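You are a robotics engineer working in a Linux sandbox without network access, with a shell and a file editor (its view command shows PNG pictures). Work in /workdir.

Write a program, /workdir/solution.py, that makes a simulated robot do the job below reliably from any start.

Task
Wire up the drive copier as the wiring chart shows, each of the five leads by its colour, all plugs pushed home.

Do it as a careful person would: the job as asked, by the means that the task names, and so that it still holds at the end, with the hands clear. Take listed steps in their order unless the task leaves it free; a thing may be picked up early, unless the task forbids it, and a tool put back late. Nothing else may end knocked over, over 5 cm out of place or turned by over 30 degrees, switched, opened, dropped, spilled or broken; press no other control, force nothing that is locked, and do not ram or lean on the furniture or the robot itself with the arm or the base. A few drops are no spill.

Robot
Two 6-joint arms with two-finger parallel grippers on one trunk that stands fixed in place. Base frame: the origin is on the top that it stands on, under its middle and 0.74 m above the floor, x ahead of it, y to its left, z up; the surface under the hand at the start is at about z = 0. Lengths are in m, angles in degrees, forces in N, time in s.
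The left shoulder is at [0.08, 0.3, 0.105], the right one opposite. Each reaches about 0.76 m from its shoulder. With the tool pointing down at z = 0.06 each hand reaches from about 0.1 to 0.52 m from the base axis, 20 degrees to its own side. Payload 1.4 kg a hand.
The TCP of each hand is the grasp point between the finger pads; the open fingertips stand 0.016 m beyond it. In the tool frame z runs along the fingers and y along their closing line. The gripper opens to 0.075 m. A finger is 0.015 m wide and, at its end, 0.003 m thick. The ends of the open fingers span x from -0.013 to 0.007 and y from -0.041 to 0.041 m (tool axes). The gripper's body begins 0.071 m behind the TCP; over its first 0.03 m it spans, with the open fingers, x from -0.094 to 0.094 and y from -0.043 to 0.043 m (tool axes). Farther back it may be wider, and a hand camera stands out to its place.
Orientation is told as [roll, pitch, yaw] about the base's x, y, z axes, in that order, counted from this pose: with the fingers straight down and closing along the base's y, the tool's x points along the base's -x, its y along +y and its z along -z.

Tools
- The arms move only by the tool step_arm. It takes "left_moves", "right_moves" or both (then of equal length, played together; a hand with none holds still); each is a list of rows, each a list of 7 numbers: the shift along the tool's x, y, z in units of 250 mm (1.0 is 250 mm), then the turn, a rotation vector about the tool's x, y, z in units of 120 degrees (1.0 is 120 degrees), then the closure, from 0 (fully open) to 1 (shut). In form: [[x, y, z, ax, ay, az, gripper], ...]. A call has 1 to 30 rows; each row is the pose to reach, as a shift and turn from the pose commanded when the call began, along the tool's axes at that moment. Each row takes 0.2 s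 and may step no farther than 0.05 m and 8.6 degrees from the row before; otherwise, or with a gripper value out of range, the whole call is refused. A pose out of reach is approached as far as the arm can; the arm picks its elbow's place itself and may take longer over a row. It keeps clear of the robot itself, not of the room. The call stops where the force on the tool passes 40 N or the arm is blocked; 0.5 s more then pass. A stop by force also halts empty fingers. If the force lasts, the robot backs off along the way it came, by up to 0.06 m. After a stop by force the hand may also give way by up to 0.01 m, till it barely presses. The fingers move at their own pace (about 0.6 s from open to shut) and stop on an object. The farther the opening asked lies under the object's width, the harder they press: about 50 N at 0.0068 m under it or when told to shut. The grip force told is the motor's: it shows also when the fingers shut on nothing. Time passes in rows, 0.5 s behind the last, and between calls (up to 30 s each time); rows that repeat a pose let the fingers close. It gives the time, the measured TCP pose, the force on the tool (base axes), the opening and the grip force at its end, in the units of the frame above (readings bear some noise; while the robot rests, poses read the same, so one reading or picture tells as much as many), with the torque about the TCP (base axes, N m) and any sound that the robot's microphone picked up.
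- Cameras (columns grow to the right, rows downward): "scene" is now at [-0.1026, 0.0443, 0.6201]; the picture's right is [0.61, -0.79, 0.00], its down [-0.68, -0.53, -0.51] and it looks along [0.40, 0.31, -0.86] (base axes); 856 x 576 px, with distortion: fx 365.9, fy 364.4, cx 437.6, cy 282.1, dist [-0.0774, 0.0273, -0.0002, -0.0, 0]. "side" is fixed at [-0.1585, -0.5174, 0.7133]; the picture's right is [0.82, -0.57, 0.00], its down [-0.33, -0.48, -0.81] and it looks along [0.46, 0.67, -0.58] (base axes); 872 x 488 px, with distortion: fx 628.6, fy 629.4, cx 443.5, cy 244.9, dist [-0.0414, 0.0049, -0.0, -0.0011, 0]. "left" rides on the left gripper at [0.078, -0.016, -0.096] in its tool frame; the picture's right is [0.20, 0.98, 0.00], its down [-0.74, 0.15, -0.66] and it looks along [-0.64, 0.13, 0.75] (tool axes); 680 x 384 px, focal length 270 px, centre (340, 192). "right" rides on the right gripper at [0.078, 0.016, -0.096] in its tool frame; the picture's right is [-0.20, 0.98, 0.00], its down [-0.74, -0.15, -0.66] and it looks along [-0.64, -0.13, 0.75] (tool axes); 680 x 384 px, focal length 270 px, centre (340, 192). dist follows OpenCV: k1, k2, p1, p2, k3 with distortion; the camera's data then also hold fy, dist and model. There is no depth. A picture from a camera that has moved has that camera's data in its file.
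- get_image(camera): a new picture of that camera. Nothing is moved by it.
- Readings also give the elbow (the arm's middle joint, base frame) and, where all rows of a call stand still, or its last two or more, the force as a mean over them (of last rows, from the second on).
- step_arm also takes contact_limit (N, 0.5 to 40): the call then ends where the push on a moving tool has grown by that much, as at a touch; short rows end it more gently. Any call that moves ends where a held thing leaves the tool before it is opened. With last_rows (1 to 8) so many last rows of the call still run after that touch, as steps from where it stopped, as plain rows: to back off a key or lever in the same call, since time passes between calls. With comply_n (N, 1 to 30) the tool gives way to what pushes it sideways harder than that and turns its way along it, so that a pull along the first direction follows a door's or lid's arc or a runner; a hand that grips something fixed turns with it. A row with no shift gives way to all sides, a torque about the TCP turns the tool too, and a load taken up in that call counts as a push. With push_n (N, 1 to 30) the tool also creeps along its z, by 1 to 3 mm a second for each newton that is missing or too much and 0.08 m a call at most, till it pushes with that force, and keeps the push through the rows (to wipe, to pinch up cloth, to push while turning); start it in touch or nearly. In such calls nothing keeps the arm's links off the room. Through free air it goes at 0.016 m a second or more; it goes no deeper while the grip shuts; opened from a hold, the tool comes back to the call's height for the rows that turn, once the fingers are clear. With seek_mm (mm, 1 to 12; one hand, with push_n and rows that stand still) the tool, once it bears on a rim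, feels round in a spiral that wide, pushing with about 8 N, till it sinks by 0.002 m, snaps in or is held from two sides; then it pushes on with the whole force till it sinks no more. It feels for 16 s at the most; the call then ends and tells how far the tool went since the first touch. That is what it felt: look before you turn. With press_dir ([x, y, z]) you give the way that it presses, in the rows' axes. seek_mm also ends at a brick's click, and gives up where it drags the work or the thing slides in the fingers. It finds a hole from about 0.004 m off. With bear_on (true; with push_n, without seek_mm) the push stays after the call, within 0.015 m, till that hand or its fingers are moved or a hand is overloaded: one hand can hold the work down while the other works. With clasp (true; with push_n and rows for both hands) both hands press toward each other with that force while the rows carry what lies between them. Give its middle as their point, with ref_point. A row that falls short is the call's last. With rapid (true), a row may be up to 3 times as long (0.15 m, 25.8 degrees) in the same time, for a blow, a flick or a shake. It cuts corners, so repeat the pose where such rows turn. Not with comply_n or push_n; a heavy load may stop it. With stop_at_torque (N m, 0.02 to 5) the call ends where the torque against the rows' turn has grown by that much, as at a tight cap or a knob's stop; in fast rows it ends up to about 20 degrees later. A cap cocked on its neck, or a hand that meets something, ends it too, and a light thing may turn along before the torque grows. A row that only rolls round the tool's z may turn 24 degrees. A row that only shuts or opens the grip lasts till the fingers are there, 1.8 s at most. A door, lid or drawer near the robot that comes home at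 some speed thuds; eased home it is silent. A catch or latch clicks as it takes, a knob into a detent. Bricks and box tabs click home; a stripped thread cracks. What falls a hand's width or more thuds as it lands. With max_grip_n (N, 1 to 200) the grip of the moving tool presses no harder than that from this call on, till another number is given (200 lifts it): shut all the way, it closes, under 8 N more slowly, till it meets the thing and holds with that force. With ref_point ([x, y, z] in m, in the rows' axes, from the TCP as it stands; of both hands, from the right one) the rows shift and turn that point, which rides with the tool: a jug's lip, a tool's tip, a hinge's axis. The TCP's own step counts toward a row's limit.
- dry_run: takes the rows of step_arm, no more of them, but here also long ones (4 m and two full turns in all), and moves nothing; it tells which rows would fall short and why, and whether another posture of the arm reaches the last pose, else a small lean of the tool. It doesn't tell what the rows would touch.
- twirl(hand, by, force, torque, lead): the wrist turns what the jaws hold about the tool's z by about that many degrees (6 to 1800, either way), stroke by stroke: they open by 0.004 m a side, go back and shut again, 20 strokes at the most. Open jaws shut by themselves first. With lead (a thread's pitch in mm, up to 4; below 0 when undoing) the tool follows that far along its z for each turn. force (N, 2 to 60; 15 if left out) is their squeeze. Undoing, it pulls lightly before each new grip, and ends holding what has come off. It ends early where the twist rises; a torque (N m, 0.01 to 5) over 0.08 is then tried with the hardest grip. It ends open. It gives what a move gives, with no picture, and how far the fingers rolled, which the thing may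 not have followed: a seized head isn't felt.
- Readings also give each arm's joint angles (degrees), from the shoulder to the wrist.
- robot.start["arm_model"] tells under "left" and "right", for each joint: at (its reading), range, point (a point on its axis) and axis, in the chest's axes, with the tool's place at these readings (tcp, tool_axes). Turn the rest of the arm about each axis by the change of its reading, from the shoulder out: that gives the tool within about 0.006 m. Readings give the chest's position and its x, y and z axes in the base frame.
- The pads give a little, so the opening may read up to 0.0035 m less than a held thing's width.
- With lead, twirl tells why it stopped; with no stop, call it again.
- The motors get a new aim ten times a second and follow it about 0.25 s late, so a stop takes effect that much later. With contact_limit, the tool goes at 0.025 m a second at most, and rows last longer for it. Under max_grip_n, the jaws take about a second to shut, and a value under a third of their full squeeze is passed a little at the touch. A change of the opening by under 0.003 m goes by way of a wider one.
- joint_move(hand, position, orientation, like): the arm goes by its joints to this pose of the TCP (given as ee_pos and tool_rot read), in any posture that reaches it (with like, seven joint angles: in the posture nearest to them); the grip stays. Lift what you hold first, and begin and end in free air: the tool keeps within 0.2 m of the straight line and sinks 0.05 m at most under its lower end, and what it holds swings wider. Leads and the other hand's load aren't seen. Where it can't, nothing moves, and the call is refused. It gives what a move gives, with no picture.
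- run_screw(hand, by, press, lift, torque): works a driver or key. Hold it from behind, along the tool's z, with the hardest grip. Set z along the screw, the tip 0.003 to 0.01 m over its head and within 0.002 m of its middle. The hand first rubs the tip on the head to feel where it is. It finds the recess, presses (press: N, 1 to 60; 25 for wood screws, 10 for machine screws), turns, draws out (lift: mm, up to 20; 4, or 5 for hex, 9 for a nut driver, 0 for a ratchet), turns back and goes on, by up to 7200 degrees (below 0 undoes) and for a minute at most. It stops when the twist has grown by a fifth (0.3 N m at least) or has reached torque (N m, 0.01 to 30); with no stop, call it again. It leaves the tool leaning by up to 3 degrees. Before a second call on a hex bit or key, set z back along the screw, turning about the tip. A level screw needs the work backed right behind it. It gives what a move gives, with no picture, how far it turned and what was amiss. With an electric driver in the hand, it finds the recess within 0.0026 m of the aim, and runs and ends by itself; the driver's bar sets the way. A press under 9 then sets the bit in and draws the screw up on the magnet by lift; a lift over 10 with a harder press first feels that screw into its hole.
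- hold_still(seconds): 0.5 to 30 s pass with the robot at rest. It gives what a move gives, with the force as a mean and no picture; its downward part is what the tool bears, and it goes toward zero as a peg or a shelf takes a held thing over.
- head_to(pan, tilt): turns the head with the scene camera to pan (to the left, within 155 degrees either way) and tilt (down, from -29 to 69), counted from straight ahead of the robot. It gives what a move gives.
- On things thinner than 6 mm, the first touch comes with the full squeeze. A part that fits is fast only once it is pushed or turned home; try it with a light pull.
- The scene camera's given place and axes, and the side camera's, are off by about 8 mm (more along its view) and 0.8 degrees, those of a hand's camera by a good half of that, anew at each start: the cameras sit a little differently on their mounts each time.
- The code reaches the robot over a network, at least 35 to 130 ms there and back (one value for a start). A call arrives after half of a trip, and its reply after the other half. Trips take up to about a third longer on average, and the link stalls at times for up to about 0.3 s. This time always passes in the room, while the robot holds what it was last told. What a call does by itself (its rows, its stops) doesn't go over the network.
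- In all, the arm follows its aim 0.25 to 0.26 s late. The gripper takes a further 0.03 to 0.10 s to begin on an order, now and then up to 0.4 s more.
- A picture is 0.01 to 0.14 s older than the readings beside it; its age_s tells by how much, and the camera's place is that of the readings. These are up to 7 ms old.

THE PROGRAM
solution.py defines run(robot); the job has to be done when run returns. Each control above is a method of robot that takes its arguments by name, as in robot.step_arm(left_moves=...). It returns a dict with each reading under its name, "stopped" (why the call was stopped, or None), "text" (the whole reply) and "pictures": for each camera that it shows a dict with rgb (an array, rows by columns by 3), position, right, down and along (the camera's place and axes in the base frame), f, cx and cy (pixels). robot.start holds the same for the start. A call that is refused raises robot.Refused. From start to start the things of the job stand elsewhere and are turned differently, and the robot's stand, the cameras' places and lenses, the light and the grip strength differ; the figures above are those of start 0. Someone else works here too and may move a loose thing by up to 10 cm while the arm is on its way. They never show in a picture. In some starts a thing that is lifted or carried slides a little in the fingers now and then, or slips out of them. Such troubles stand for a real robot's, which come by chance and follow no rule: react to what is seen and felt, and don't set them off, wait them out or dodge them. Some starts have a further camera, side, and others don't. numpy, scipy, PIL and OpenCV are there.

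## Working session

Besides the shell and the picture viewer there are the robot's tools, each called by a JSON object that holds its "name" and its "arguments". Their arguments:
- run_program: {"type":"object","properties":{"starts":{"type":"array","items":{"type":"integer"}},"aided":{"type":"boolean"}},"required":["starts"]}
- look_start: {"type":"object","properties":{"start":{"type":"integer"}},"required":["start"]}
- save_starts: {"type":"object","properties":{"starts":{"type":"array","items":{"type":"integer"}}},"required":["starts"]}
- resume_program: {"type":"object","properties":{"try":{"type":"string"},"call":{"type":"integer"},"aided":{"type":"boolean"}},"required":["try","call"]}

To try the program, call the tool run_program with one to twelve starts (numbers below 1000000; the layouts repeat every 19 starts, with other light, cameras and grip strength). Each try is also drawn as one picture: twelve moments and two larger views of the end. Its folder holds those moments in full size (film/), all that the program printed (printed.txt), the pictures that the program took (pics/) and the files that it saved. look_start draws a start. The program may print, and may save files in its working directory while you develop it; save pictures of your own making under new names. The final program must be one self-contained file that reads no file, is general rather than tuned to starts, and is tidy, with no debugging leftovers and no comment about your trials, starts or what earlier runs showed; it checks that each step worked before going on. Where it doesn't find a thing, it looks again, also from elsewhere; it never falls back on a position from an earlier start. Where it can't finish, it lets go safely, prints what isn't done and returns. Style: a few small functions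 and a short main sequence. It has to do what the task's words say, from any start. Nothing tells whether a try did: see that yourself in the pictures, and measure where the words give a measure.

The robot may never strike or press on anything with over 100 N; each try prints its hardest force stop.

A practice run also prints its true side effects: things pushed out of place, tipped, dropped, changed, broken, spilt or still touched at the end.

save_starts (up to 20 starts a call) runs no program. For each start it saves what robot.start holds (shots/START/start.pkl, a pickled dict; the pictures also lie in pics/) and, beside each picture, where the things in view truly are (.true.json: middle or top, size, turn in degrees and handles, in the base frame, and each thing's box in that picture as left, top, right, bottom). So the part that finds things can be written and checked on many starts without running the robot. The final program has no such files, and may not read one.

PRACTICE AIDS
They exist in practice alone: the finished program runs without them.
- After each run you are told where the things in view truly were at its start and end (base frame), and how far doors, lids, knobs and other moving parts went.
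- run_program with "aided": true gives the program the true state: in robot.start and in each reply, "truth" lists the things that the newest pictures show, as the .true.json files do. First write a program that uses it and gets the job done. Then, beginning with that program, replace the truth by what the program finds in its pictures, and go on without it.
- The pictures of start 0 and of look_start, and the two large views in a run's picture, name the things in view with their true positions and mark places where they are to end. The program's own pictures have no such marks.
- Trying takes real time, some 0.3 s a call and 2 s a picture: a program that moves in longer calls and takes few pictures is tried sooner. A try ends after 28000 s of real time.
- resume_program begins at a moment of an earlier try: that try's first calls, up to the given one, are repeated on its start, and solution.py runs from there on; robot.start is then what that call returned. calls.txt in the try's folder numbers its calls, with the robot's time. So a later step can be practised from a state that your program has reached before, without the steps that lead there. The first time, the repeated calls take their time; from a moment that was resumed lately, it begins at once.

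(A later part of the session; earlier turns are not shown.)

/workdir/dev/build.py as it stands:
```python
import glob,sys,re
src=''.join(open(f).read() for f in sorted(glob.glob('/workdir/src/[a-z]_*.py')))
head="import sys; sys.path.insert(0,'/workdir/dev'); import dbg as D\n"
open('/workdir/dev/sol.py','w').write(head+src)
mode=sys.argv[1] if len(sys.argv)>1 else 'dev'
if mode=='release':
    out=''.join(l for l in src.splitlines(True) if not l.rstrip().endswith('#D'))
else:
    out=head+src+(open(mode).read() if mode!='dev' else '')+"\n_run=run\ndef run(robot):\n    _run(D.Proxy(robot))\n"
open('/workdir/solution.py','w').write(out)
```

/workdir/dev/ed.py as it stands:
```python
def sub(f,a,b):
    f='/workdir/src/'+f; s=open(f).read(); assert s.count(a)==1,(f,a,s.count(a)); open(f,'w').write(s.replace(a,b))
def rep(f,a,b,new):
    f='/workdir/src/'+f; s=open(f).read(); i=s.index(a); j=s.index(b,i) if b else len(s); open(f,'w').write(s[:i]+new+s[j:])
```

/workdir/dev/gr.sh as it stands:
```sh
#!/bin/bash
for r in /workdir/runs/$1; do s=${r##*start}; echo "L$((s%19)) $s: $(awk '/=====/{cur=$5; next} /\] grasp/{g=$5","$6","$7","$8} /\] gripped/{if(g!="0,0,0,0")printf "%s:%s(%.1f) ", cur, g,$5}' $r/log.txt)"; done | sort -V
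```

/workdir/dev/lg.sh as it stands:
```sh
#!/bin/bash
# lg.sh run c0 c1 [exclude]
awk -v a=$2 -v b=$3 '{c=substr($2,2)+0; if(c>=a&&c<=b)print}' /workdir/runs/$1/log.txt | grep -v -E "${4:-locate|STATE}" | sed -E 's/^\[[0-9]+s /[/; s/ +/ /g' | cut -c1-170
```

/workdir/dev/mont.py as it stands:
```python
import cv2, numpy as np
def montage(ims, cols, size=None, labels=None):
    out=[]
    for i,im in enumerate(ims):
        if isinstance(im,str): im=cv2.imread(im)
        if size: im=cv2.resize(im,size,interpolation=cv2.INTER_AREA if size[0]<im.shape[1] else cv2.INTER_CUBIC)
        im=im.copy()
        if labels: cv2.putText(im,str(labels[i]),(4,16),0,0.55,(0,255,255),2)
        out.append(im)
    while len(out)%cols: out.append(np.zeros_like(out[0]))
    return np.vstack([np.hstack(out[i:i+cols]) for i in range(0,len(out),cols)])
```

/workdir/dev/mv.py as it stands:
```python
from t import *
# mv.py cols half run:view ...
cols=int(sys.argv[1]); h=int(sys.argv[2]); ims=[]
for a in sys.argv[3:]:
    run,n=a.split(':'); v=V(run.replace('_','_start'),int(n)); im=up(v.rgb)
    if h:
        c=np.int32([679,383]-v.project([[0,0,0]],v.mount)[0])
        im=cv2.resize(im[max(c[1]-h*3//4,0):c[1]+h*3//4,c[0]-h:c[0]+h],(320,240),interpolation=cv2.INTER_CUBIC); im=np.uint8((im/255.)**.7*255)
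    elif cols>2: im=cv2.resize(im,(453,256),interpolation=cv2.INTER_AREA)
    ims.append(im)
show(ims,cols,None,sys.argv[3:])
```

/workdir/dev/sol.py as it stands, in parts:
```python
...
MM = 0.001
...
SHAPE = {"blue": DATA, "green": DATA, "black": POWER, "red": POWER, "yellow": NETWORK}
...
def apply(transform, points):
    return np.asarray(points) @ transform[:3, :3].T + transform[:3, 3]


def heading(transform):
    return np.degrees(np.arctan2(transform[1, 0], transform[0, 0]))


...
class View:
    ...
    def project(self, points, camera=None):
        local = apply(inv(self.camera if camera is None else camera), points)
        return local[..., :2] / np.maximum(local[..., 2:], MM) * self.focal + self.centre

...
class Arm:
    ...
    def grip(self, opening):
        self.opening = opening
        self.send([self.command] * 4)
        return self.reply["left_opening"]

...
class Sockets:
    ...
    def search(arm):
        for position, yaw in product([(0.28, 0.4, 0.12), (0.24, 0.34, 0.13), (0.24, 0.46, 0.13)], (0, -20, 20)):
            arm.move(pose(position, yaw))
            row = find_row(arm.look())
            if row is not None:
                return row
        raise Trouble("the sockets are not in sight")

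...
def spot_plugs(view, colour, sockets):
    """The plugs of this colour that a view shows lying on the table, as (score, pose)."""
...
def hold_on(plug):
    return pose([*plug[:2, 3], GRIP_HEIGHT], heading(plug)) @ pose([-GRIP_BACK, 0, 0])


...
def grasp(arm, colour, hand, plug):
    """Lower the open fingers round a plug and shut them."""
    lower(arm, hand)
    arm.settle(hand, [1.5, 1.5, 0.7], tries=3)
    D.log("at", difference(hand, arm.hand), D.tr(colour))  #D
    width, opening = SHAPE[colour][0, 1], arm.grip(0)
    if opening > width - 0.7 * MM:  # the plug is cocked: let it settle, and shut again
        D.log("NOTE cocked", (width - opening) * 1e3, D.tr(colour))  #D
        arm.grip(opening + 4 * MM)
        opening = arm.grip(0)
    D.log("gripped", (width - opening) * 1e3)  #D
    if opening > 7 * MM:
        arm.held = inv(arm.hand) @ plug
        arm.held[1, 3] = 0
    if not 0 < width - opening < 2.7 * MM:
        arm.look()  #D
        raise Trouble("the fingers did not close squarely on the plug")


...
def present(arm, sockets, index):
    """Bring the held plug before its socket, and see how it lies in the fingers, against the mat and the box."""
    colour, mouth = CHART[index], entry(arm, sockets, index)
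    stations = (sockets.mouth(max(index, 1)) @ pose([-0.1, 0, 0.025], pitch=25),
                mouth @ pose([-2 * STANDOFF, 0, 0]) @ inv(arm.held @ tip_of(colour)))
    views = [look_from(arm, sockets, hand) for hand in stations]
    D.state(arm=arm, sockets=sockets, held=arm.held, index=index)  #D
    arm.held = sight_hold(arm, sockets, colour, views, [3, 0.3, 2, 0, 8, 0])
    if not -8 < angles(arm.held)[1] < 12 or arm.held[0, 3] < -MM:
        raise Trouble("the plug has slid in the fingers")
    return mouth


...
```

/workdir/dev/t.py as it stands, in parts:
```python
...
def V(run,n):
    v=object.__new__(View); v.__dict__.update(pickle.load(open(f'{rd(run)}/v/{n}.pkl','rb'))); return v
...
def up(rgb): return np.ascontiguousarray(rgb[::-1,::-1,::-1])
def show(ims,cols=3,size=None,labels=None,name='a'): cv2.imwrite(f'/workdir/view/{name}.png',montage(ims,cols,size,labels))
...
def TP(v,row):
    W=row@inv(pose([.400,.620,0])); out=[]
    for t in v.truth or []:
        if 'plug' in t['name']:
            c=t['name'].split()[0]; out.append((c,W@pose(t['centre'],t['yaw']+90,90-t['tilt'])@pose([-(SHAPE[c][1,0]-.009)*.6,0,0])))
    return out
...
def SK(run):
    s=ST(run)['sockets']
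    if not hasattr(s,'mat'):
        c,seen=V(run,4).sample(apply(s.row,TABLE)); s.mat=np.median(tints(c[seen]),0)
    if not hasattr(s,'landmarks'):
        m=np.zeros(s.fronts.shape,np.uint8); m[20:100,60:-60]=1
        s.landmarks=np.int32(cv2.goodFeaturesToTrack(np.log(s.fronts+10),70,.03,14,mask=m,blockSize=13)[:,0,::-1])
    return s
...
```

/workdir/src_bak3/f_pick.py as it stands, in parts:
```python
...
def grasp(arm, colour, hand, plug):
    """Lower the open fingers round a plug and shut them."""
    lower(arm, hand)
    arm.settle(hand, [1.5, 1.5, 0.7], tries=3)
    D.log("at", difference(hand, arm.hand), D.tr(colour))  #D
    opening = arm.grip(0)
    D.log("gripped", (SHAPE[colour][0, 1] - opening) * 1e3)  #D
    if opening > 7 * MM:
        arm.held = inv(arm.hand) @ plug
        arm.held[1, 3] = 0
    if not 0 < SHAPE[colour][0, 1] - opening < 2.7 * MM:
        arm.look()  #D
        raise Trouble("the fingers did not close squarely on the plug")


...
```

```bash
cd /workdir; python3 dev/sum.py '035*' 8 | cut -c1-200; dev/gr.sh '035*'
```

```text
035_start62 489s c420  |3:GapH |4:GapH |1:GaapH |2:GaapH |5:GapapH |0:GaphpapaphpaaphpH |8:GD |9:GapH |7:GapapH |6:GapH |8:GapH [0,0,0,0,0,0,0,0,0,0]
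   c165 v43 NOTE berth 0.03
035_start103 489s c404  |3:GapH |4:GaapH |1:GaapH |2:GapH |0:GapH |5:GDGaapapH |8:GD |9:GaaaaapH |7:GapH |6:GapH |8:GapH [0,0,0,0,0,0,0,0,0,0]
035_start115 459s c471  |3:GapH |4:GapH |5:GapH |0:GapH |1:GapH |2:GDGapH |8:GD |9:GapH |7:GapH |6:GapH |8:GapH [0,0,0,0,0,0,0,0,0,0]
   c179 v37 NOTE cocked 0.6 (157,500,6|-22,90,h11) (385,397,26|-90,90,h10)
   c263 v49 NOTE cocked 0.6 (385,581,26|-90,92,h13) (162,293,7|172,91,h15)
035_start119 477s c397  |3:GaapH |4:GapH |1:GapH |2:GapH |5:GapH |0:GaphpaapH |8:GD |9:GapH |7:GapH |6:GapH |8:GapH [-1,0,0,0,0,0,0,0,0,0]
   c168 v45 NOTE berth 0.03
   c322 v76 NOTE cocked 0.6 (216,354,5|4,90,h10) (207,-34,5|-177,90,h10)
035_start134 463s c465  |3:GaapH |4:GapH |5:GaapH |0:GapapH |1:GapH |2:GDGapH |8:GD |9:GapH |7:GapH |6:GapH |8:GapH [0,0,0,0,0,0,0,0,0,0]
   c169 v37 NOTE berth 0.015
035_start38001 482s c492  |3:GaaapH |4:GapH |5:GapapapH |0:GDGapH |1:GaapH |2:GDGapH |8:GD |9:GapH |7:GapH |6:GapH |8:GapH [0,0,0,0,0,0,0,0,0,0]
L1 115: 0:0,0,20,12(0.1) 2:0,18,10,-12(0.9) 
L1 134: 0:0,0,20,12(0.9) 2:0,18,0,-12(1.0) 
L1 38001: 0:0,18,0,0(0.9) 2:0,18,10,-12(1.0) 
L5 62: 3:0,0,-20,-12(1.5) 5:0,0,-10,0(1.3) 
L5 119: 3:0,0,-20,-12(1.0) 5:0,0,-10,0(1.1) 
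L8 103: 5:0,18,20,0(0.8) 
```

```bash
cd /workdir && for r in 035_start115 035_start119; do grep -v -E "locate|STATE" runs/$r/log.txt | grep -B1 -A2 cocked | sed -E 's/^\[[0-9]+s /[/; s/ +/ /g' | cut -c1-140; done; grep -E -o "^.{0,8}|left_opening: [0-9.]+|opening[^,;]*" runs/035_start115/replies.txt | head -5; sed -n 1,3p runs/035_start115/replies.txt | cut -c1-300
```

```text
[c178 v37] at [-0.86 0.57 1.25 0.25 0.06 -0.12] (157,496,5|-39,90,h10) (385,397,26|-90,90,h10)
[c179 v37] NOTE cocked 0.6 (157,500,6|-22,90,h11) (385,397,26|-90,90,h10)
[c181 v37] gripped 0.1
[c189 v39] hold [ 2.24 -0.21 -0.08 0. 1.36 -0. ] (353,618,27|-90,91,h11) (385,397,26|-90,90,h10)
--
[c262 v49] at [-0.49 -0.75 1.51 -0.16 0.16 0.02] (385,581,26|-90,92,h13) (159,294,6|160,90,h12)
[c263 v49] NOTE cocked 0.6 (385,581,26|-90,92,h13) (162,293,7|172,91,h15)
[c265 v49] gripped 0.9
[c273 v50] set down [230.73 286.25 7. ] -80.0049 17.6167
[c321 v76] at [-1.14 -1.04 0.31 -0.27 0.32 -0.04] (215,354,5|4,90,h10) (207,-34,5|-177,90,h10)
[c322 v76] NOTE cocked 0.6 (216,354,5|4,90,h10) (207,-34,5|-177,90,h10)
[c324 v76] gripped 0.9
[c331 v78] hold [-2.09 0.17 1.73 0. -3.4 0. ] (349,358,28|-90,92,h12) (208,30,5|174,90,h10)
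1 2.4 st
2 3.2 jo
4 4.7 st
6 6.1 st
8 8.0 st
1 2.4 step_arm {'left_moves': 9} [0.2441, 0.4336, 0.1366] [0.4, -5.0, 30.2] [-0.3, -0.1, 0.3] 0.0749 0.0 [-35.1, -4.7, 0.0, 105.9, 73.8, 89.9, -4.9] []
2 3.2 joint_move {'hand': 'left', 'position': [0.2241344191522676, 0.4534691783237794, 0.13633218672581618], 'like': [-42.729746618005464, -5.313767250037717, 0.0, 106.41559652808871, 73.8979891381256, 89.76030788062036, -2.71439675480107], 'orientation': [-2.592610065266897e-09, -4.999999979456474,
4 4.7 step_arm {'left_moves': 4} [0.2262, 0.4, 0.1164] [-0.3, -4.8, 9.9] [0.9, 0.5, 1.3] 0.0749 0.0 [-28.5, -12.1, 0.0, 116.7, 70.9, 88.2, -18.5] []
```

```bash
cd /workdir/dev && python3 - <<'E'
from ed import *
rep('f_pick.py','    width, opening = SHAPE[colour][0, 1], arm.grip(0)\n','    if opening > 7 * MM:','''    opening = arm.grip(0)
    D.log("gripped", (SHAPE[colour][0, 1] - opening) * 1e3)  #D
''')
sub('f_pick.py','if not 0 < width - opening < 2.7 * MM:','if not 0 < SHAPE[colour][0, 1] - opening < 2.7 * MM:')
E
cd .. && python3 dev/build.py dev && sed -i 's/heading(plug)) @ pose(\[-GRIP_BACK, 0, 0\])/heading(plug)) @ pose([0.0005, 0, 0])/; s/or arm.held\[0, 3\] < -MM:/or arm.held[0, 3] < -4 * MM:/' solution.py && diff dev/sol.py solution.py | head -20
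```

```text
815c815
<     return pose([*plug[:2, 3], GRIP_HEIGHT], heading(plug)) @ pose([-GRIP_BACK, 0, 0])
---
>     return pose([*plug[:2, 3], GRIP_HEIGHT], heading(plug)) @ pose([0.0005, 0, 0])
972c972
<     if not -8 < angles(arm.held)[1] < 12 or arm.held[0, 3] < -MM:
---
>     if not -8 < angles(arm.held)[1] < 12 or arm.held[0, 3] < -4 * MM:
1172a1173,1176
> 
> _run=run
> def run(robot):
>     _run(D.Proxy(robot))
```

{"name": "run_program", "arguments": {"starts": [87,90], "aided": true}}

```text
start 87: the program ran to its end; ended at 454 s after 407 calls; force stops 0; side effects: none; picture: runs/036_start87/film.png
truly, at the start (base frame, m): yellow network lead middle [0.361, 0.342, 0.003]; yellow network plug middle [0.364, 0.54, 0.007], turned -1.0 degrees; yellow network plug middle [0.358, 0.144, 0.007], turned 179.0 degrees; red power lead middle [0.293, 0.43, 0.003]; red power plug middle [0.302, 0.627, 0.006], turned -3.0 degrees; red power plug middle [0.282, 0.233, 0.006], turned 177.0 degrees; green data lead middle [0.229, 0.275, 0.003]; green data plug middle [0.27, 0.467, 0.005], turned -11.0 degrees; green data plug middle [0.195, 0.082, 0.005], turned 175.0 degrees; black power lead middle [0.223, 0.414, 0.003]; black power plug middle [0.226, 0.612, 0.006], turned -1.0 degrees; black power plug middle [0.226, 0.217, 0.006], turned -175.0 degrees; blue data lead middle [0.15, 0.328, 0.003]; blue data plug middle [0.177, 0.523, 0.005], turned -8.0 degrees; blue data plug middle [0.121, 0.133, 0.005], turned 172.0 degrees; knurled board screw middle [0.336, -0.272, 0.02], turned -90.0 degrees
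truly, at the end (base frame, m): yellow network lead middle [0.286, 0.247, 0.013]; yellow network plug middle [0.388, 0.321, 0.026], turned -90.0 degrees; yellow network plug middle [0.388, 0.171, 0.026], turned -90.0 degrees; red power lead middle [0.28, 0.455, 0.013]; red power plug middle [0.385, 0.489, 0.026], turned -90.0 degrees; red power plug middle [0.385, 0.435, 0.026], turned -90.0 degrees; green data lead middle [0.281, 0.303, 0.013]; green data plug middle [0.385, 0.359, 0.026], turned -90.0 degrees; green data plug middle [0.385, 0.252, 0.026], turned -90.0 degrees; black power lead middle [0.28, 0.555, 0.011]; black power plug middle [0.385, 0.581, 0.026], turned -89.0 degrees; black power plug middle [0.385, 0.525, 0.026], turned -90.0 degrees; blue data lead middle [0.294, 0.51, 0.017]; blue data plug middle [0.384, 0.618, 0.026], turned -89.0 degrees; blue data plug middle [0.385, 0.397, 0.026], turned -90.0 degrees; knurled board screw middle [0.336, -0.272, 0.02], turned -90.0 degrees

start 90: the program ran to its end; ended at 880 s after 728 calls; force stops 0; side effects: none; picture: runs/036_start90/film.png
truly, at the start (base frame, m): yellow network lead middle [0.347, 0.344, 0.003]; yellow network plug middle [0.363, 0.541, 0.007], turned 2.0 degrees; yellow network plug middle [0.332, 0.147, 0.007], turned -178.0 degrees; red power lead middle [0.337, 0.421, 0.003]; red power plug middle [0.325, 0.617, 0.006], turned 6.0 degrees; red power plug middle [0.362, 0.229, 0.006], turned -160.0 degrees; green data lead middle [0.243, 0.315, 0.003]; green data plug middle [0.24, 0.512, 0.005], turned 1.0 degrees; green data plug middle [0.246, 0.118, 0.005], turned 178.0 degrees; black power lead middle [0.252, 0.439, 0.004]; black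 power plug middle [0.271, 0.635, 0.006], turned -4.0 degrees; black power plug middle [0.212, 0.247, 0.006], turned 162.0 degrees; blue data lead middle [0.149, 0.346, 0.003]; blue data plug middle [0.18, 0.54, 0.005], turned -9.0 degrees; blue data plug middle [0.116, 0.152, 0.005], turned 171.0 degrees; knurled board screw middle [0.336, -0.272, 0.02], turned -90.0 degrees
truly, at the end (base frame, m): yellow network lead middle [0.328, 0.3, 0.022]; yellow network plug middle [0.387, 0.321, 0.026], turned -90.0 degrees; yellow network plug middle [0.388, 0.171, 0.026], turned -91.0 degrees; red power lead middle [0.283, 0.447, 0.012]; red power plug middle [0.385, 0.489, 0.026], turned -90.0 degrees; red power plug middle [0.385, 0.435, 0.026], turned -90.0 degrees; green data lead middle [0.281, 0.302, 0.012]; green data plug middle [0.385, 0.359, 0.025], turned -90.0 degrees; green data plug middle [0.385, 0.252, 0.026], turned -90.0 degrees; black power lead middle [0.28, 0.551, 0.012]; black power plug middle [0.385, 0.581, 0.026], turned -90.0 degrees; black power plug middle [0.385, 0.525, 0.026], turned -90.0 degrees; blue data lead middle [0.327, 0.473, 0.024]; blue data plug middle [0.385, 0.397, 0.026], turned -91.0 degrees; blue data plug middle [0.384, 0.616, 0.026], turned -82.0 degrees; knurled board screw middle [0.336, -0.272, 0.02], turned -90.0 degrees
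```

```bash
cd /workdir; python3 dev/sum.py '036*' 24 | cut -c1-200
```

```text
036_start87 450s c405  |3:GapH |4:GapH |1:G!D |1:GapH |2:GapH |5:GapH |0:GapH |8:GD |9:GapH |7:GapH |6:GapH |8:GapH [-1,0,0,0,0,0,0,0,0,0]
   1 c112 v33 the plug has slid in the fingers
036_start90 876s c726  |3:GapH |4:GapH |1:GapH |2:Gaphph!G |5:Gaphphaphph!G! |5:GapH |0:! |8:GD |9:GapH |7:GapH |6:GapH |8:GapH |0:G! |0:G! |0:G! |0:G! |0:G!G |0:GaaaapHG [-1,0,0,0,0,0,0,-1,0,0]
   2 c153 v44 the plug has not snapped home
   c156 v45 NOTE push again 2
   5 c208 v56 the plug has not snapped home
   c214 v57 NOTE push again 5
   5 c219 v58 the fingers did not close squarely on the plug
   0 c310 v85 no loose blue plug is in sight
   0 c520 v136 the fingers did not close squarely on the plug
   0 c540 v140 the fingers did not close squarely on the plug
   0 c560 v144 the fingers did not close squarely on the plug
   0 c580 v148 the fingers did not close squarely on the plug
   c603 v151 ['stopped in row 14 (left hand): the held thing left the tool; the commanded ']
   0 c603 v151 stopped in row 14 (left hand): the held thing left the tool; the commanded pose is now the
   c632 v159 NOTE push again 6
   c714 v179 NOTE push again 9
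```

```bash
cd /workdir && dev/lg.sh 036_start90 145 165 'locate|STATE|held' | cut -c1-130; echo ...; dev/lg.sh 036_start90 188 235 'locate|STATE|held' | cut -c1-130;  echo ...; dev/lg.sh 036_start90 505 726 'locate|STATE|held|spot|approach|====|inspect [1-58]' | cut -c1-130; cd dev; python3 mv.py 3 0 036_90:57 036_90:58 036_90:74 036_90:135 036_90:136 036_90:178
```

```text
[c146 v42] approach [-0.18 0.62 0.43] [ 0. -0.31 -0.22]
[c148 v43] pressed [ 6.75 -0.39 2.06] seen [ 5.73 0.05 -0.58 0.09 -0.6 -0.46]
[c149 v43] pushed 18 False [7.33 0.7 0.81]
[c150 v44] pressed [7.33 0.7 0.81] seen [ 8.41 -0.04 -0.68 -0.08 0.16 -0.2 ]
[c151 v44] pushed 25 False [7.53 0.49 0.91]
[c153 v44] TROUBLE the plug has not snapped home
[c156 v45] inspect 2 [-2.45 0.06 -0.14 1.73 -0.94 0.81] [0.62] [1.] [0.52]
[c156 v45] NOTE push again 2
[c160 v45] at [-0.06 0.33 0.57 0.12 0.09 0. ] (385,581,26|-90,90,h12) (383,525,26|-90,91,h13)
[c161 v45] gripped 1.3
[c162 v45] !! ['heard: snap']
...
[c190 v50] hold [-3.87 -0.09 2.42 -0. 1.07 -0. ] (177,555,5|-39,90,h10) (345,397,27|-90,90,h10)
[c192 v51] approach [-1.03 -0.66 -1.04] [0. 0.33 0.52]
[c194 v52] pressed [6.46 0.06 2.43] seen [ 2.53 0.04 0.37 0.36 0.16 -0.3 ]
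[c195 v52] pushed 18 False [4.88 0.35 0.49]
[c196 v53] pressed [4.88 0.35 0.49] seen [ 3.33 0.17 0. 0.1 1.69 -0.04]
[c197 v53] pushed 25 False [4.62 0.39 0.32]
[c200 v54] approach [-0.75 0.05 0.21] [0. 0.3 0.41]
[c202 v55] pressed [ 5.48 -0.31 2.32] seen [ 2.56 0.36 0.23 0.09 -0.19 -0.13]
[c203 v55] pushed 18 False [ 4.4 -0.16 0.41]
[c204 v56] pressed [ 4.4 -0.16 0.41] seen [ 3.53 0.28 0.26 -0.19 0.89 0.09]
[c205 v56] !! ['stopped in row 14 (left hand): the arm was blocked (hand on something outside); the commanded pose is now the meas
[c205 v56] pushed 25 False [ 2.48 -0.52 0.39]
[c208 v56] TROUBLE the plug has not snapped home
[c214 v57] inspect 5 [-6.14 -0.84 -0.24 -0.34 3.91 2.6 ] [0.33] [1.] [1.]
[c214 v57] NOTE push again 5
[c217 v57] at [ 0.22 -1.37 0.55 -0.2 0.07 -0.3 ] (177,555,5|-39,90,h10) (374,394,6|-76,91,h13)
[c218 v57] gripped 17.0
[c219 v58] TROUBLE the fingers did not close squarely on the plug
[c221 v58] ========= 5 blue [0.32 0.52 0.54 0.46 0.39 0.36] [-0. 0.01 -0.18 0.07 -0.04 0.02]
[c224 v59] spot blue []
[c227 v60] spot blue []
[c230 v61] spot blue []
[c233 v62] spot blue []
...
[c509 v134] grasp 0 0 0 0
[c514 v135] grasp 0 0 0 0
[c518 v135] at [ 2.79 -0.08 6.7 -0.19 -0.81 0.24] (385,397,26|-90,91,h11) (356,337,5|-53,90,h10)
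[c519 v135] gripped 17.0
[c520 v136] TROUBLE the fingers did not close squarely on the plug
[c525 v137] inspect 0 [-1.98 -0.01 -0.04 0.8 -0.56 1.61] [0.36] [0.] [0.]
[c529 v138] grasp 0 0 0 0
[c534 v139] grasp 0 0 0 0
[c538 v139] at [ 2.6 -0.3 6.27 -0.16 -0.98 -0.05] (385,397,26|-90,91,h11) (356,337,5|-54,90,h10)
[c539 v139] gripped 16.8
[c540 v140] TROUBLE the fingers did not close squarely on the plug
[c545 v141] inspect 0 [-2.1 0.2 0.12 0.69 0.06 -0.62] [0.36] [0.] [0.]
[c549 v142] grasp 0 0 0 0
[c554 v143] grasp 0 0 0 0
[c558 v143] at [ 4.25 1.24 7.09 0.29 -1.35 0.43] (385,397,26|-90,91,h11) (357,337,5|-55,90,h10)
[c559 v143] gripped 17.0
[c560 v144] TROUBLE the fingers did not close squarely on the plug
[c565 v145] inspect 0 [-2.01 -0.28 -0.08 -0.5 -0.93 0.54] [0.35] [0.] [0.]
[c569 v146] grasp 0 0 0 0
[c574 v147] grasp 0 0 0 0
[c578 v147] at [ 2.42 0.37 5.72 0.04 -0.91 0.31] (385,397,26|-91,91,h11) (358,337,5|-55,90,h10)
[c579 v147] gripped 17.0
[c580 v148] TROUBLE the fingers did not close squarely on the plug
[c585 v149] inspect 0 [-2.26 -0.15 -0.05 -0.4 -0.78 -0.12] [0.35] [0.] [0.]
[c589 v150] grasp 0 0 0 0
[c594 v151] grasp 0 0 0 0
[c598 v151] at [ 3.58 1.16 4.84 0.19 -0.99 0.33] (385,397,26|-91,91,h11) (359,337,5|-55,90,h10)
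[c599 v151] gripped 1.3
[c611 v152] inspect 0 [-2.08 -0.26 -0.03 -0.37 -0.62 0.53] [0.37] [0.] [0.]
[c614 v153] inspect 0 [-2.19 -0.07 0.05 -0.62 0.03 0.3 ] [0.36] [0.] [0.]
[c632 v159] inspect 6 [-3.35 0.74 0.07 0.88 -2.24 -3.2 ] [0.61] [1.] [0.98]
[c632 v159] NOTE push again 6
[c638 v159] at [ 0.45 -1.18 -0.68 -0.33 -0.02 -0.21] (384,360,24|-93,95,h13) (385,252,26|-90,91,h11)
[c639 v159] gripped 1.3
[c645 v160] inspect 6 [-2.05 -0.21 0.09 0.43 -2.37 -0.42] [0.62] [1.] [0.99]
[c648 v161] inspect 7 [-2. -0.95 0.07 -1.64 -0.91 0.94] [0.76] [1.] [1.]
[c654 v163] inspect 9 [-2.26 0.94 0.28 -1.79 0.39 -1.86] [0.77] [1.] [1.]
[c658 v164] grasp 0 0 0 0
[c663 v165] grasp 0 0 0 0
[c665 v165] at [ 0.49 0.27 -0.29 0.04 0.28 0.08] (385,397,26|-91,91,h11) (281,463,7|-10,83,h15)
[c666 v165] gripped 1.0
[c674 v167] hold [-2.02 -0.19 3.09 0. 6.06 -0. ] (385,397,26|-91,91,h11) (346,609,22|-89,84,h15)
[c681 v169] pressed [ 7.13 -2.86 1.76] seen [ 5.4 -0.68 -0.11 -0.9 1. -0.81]
[c682 v169] !! ['heard: snap']
[c682 v169] pushed 18 True [ 7.75 -1.15 0.19]
[c687 v170] inspect 0 [-0.29 -1.72 -0.67 -2.78 -2.49 5.92] [0.53] [1.] [0.81]
[c705 v176] inspect 6 [-1.81 -0.17 0.11 0.52 -1.74 -1.09] [0.63] [1.] [1.]
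[c708 v177] inspect 7 [-2.06 0.03 0.1 -0.78 -0.41 -0.6 ] [0.77] [1.] [1.]
[c714 v179] inspect 9 [-2.58 2.02 0.7 -2.69 0.79 -5.96] [0.76] [1.] [0.84]
[c714 v179] NOTE push again 9
[c719 v179] at [-0.21 -0.94 -0.59 -0.19 0.13 -0.11] (387,321,26|-90,91,h14) (387,173,26|-97,91,h14)
[c720 v179] gripped 0.9
[c726 v180] inspect 9 [-0.57 0.33 0.1 -2.58 1.2 -1.37] [0.77] [1.] [0.89]
```

View /workdir/view/a.png

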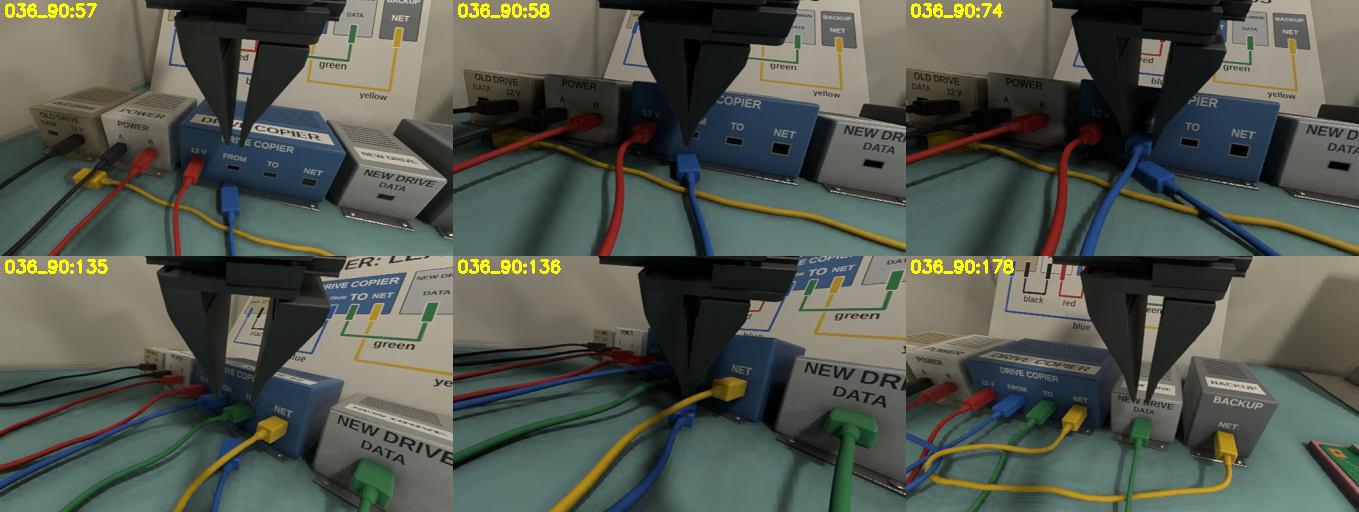

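```bash
cd /workdir && cat dev/t.py | head -50; ls runs/036_start90 | head -20; cat runs/03[2-6]*/log.txt runs/02[6-9]*/log.txt | grep "\] inspect 5" | sed -E 's/.*\] \[([0-9.]+)\] \[([0-9.]+)\] \[([0-9.]+)\]$/\1 \2 \3/' | sort -n | awk '{printf "%s/%s ", $1,$3}'
```

```text
import sys,pickle,glob,os,time; sys.path.insert(0,'/workdir/dev')
from sol import *
import sol
from mont import montage
def rd(run):
    return run if os.path.isdir(run) else sorted(glob.glob(f'/workdir/runs/{run}'))[-1]
def V(run,n):
    v=object.__new__(View); v.__dict__.update(pickle.load(open(f'{rd(run)}/v/{n}.pkl','rb'))); return v
def VS(run): return [V(run,n) for n in range(len(glob.glob(f'{rd(run)}/v/*.pkl')))]
def ST(run,k=0): return D.load(sorted(glob.glob(f'{rd(run)}/state*.pkl'),key=lambda s:int(s.split('state')[-1][:-4]))[k],vars(sol))
def up(rgb): return np.ascontiguousarray(rgb[::-1,::-1,::-1])
def show(ims,cols=3,size=None,labels=None,name='a'): cv2.imwrite(f'/workdir/view/{name}.png',montage(ims,cols,size,labels))
class FakeRobot:
    def __init__(s,n): s.start=pickle.load(open(f'/workdir/shots/{n}/start.pkl','rb'))
def TP(v,row):
    W=row@inv(pose([.400,.620,0])); out=[]
    for t in v.truth or []:
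        if 'plug' in t['name']:
            c=t['name'].split()[0]; out.append((c,W@pose(t['centre'],t['yaw']+90,90-t['tilt'])@pose([-(SHAPE[c][1,0]-.009)*.6,0,0])))
    return out
BGR=dict(blue=(255,0,0),green=(0,160,0),red=(0,0,255),yellow=(0,200,220),black=(0,0,0),mat=(220,220,0),nose=(200,0,200))
def SK(run):
    s=ST(run)['sockets']
    if not hasattr(s,'mat'):
        c,seen=V(run,4).sample(apply(s.row,TABLE)); s.mat=np.median(tints(c[seen]),0)
    if not hasattr(s,'landmarks'):
        m=np.zeros(s.fronts.shape,np.uint8); m[20:100,60:-60]=1
        s.landmarks=np.int32(cv2.goodFeaturesToTrack(np.log(s.fronts+10),70,.03,14,mask=m,blockSize=13)[:,0,::-1])
    return s
def draw(v,P,colour,cam=None,h=45,size=(300,225),others=()):
    c=np.int32(v.project(P[None,:3,3],cam)[0].round()); k=size[0]/(2*h)
    M=np.array([[-k,0,size[0]/2+k*c[0]],[0,-k,size[1]/2+k*c[1]]])
    im=cv2.warpAffine(v.rgb[...,::-1].copy(),M,size,flags=cv2.INTER_CUBIC); im=np.uint8((im/255.)**.7*255)
    for Q,col in [(P,(255,0,255))]+[(o,(0,255,255)) for o in others]:
        eye=apply(inv(Q),(v.camera if cam is None else cam)[:3,3]); sz=SHAPE[colour][0]-.0004
        for f,pts in zip(EDGE_FACES,EDGE_POINTS):
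            if (f*eye>sz/2).any():
                for p in v.project(apply(Q,pts*sz),cam)@M[:,:2].T+M[:,2]: cv2.circle(im,tuple(np.int32((p*8).round())),6,col,-1,cv2.LINE_AA,3)
        p=v.project(apply(Q,[[sz[0]/2+SHAPE[colour][1,0],0,0]]),cam)@M[:,:2].T+M[:,2]; cv2.circle(im,tuple(np.int32(p[0].round())),3,col,1)
    return im
calls.txt
film
film.png
final.txt
log.txt
pics
printed.txt
replies.txt
sent.pkl
solution.py
state119.pkl
state126.pkl
state144.pkl
state167.pkl
state190.pkl
state221.pkl
state270.pkl
state277.pkl
state313.pkl
state338.pkl
[200s/v44] [215s/v46] [225s/v53] [231s/v48] [247s/v50] [263s/v52] [409s/v87] [412s/v88] [417s/v87] [426s/v87] [426s/v89] [431s/v89] [433s/v87] [435s/v88] [437s/v90] [438s/v91] [440s/v92] [442s/v90] [446s/v88] [447s/v92] [457s/v95] [459s/v89] [460s/v93] [461s/v95] [466s/v92] [467s/v100] [469s/v92] [471s/v93] [472s/v93] [478s/v93] [481s/v97] [493s/v94] [495s/v95] [496s/v101] [496s/v93] [502s/v94] [530s/v122] [532s/v104] [561s/v123] [592s/v144] [619s/v128] [627s/v145] 0.29/0. 0.33/0. 0.33/1. 0.58/1. 0.59/1. 0.6/1. 0.61/1. 0.62/0.97 0.62/0.98 0.62/1. 0.62/1. 0.62/1. 0.62/1. 0.63/0.98 0.63/0.99 0.63/0.99 0.63/1. 0.63/1. 0.63/1. 0.63/1. 0.64/0.98 0.64/1. 0.65/1. 0.65/1. 0.65/1. 0.66/1. 0.66/1. 0.66/1. 0.66/1. 0.66/1. 0.67/0.97 0.67/0.99 0.67/0.99 0.67/1. 0.67/1. 0.67/1. 0.67/1. 0.67/1. 0.67/1. 0.68/0.97 0.68/0.99 0.68/1. 0.68/1. 0.69/1. 0.69/1. 0.69/1. 0.7/1. 0.7/1. 0.71/1. 
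```

```bash
cd /workdir && cat > dev/e30.py <<'E'
from t import *
import re
rows=[]
for f in glob.glob('/workdir/runs/02[6-9]*/log.txt')+glob.glob('/workdir/runs/03[2-6]*/log.txt'):
    for l in open(f):
        m=re.search(r'inspect (\d) \[(.*?)\] \[(.*?)\] \[(.*?)\] \[(.*?)\]',l)
        if m: rows.append([int(m[1]),float(m[3]),float(m[4]),float(m[5])])
r=np.array(rows)
for i in range(10):
    q=r[(r[:,0]==i)]; ok=(q[:,2]>.8)&(q[:,1:].sum(1)>1.7)
    print(i,'present edges',np.sort(q[ok,1])[:4],'absent',np.sort(q[~ok,1])[::-1][:3])
run='036_start90'; s=SK(run); ims=[]
for n in range(57,70):
    v=V(run,n)
    P=[p for c,p in TP(v,s.row) if c=='blue' and p[0,3]>.33]
    f=[(round(float(a),2),*(apply(inv(s.row),p[:3,3])*1e3+[400,620,0]).round()[:2].tolist(),round(heading(p))) for a,p in spot_plugs(v,'blue',s)]
    px=v.project([[.374,.394,.006]])[0].round()
    print(n,px,f)
    im=v.rgb.copy(); cv2.circle(im,tuple(np.int32(px.clip(-999,999))),25,(255,0,255),1); ims.append(cv2.resize(up(im),(340,192),interpolation=cv2.INTER_AREA))
show(ims[:12],4,None,[str(n) for n in range(57,69)])
E
cd dev && python3 e30.py
```

```text
0 present edges [0.49 0.5  0.52 0.52] absent [0.37 0.36 0.36]
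1 present edges [0.43 0.44 0.46 0.5 ] absent [0.29]
2 present edges [0.49 0.53 0.55 0.56] absent [0.47 0.32 0.31]
3 present edges [0.57 0.59 0.59 0.6 ] absent []
4 present edges [0.61 0.63 0.63 0.63] absent []
5 present edges [0.33 0.58 0.59 0.6 ] absent [0.33 0.29]
6 present edges [0.54 0.54 0.54 0.55] absent []
7 present edges [0.72 0.72 0.72 0.73] absent [0.37]
8 present edges [0.47 0.48 0.49 0.49] absent [0.43]
9 present edges [0.71 0.72 0.73 0.73] absent []
57 [345.  98.] []
58 [343. 145.] []
59 [ 848. -204.] []
60 [729.  20.] []
61 [ 681. -212.] []
62 [506. 121.] []
63 [407. 289.] [(2.3, 177.0, 560.0, 52), (1.45, 238.0, 377.0, -5), (1.21, 216.0, 382.0, 177), (1.14, 188.0, 393.0, -42)]
64 [307. 251.] [(2.34, 177.0, 557.0, 51)]
65 [554. 195.] []
66 [125. 166.] [(2.31, 178.0, 557.0, 50)]
67 [192. 194.] [(2.28, 177.0, 558.0, 51)]
68 [ 243. -166.] []
69 [ 110. -198.] [(2.43, 177.0, 556.0, 49)]
```

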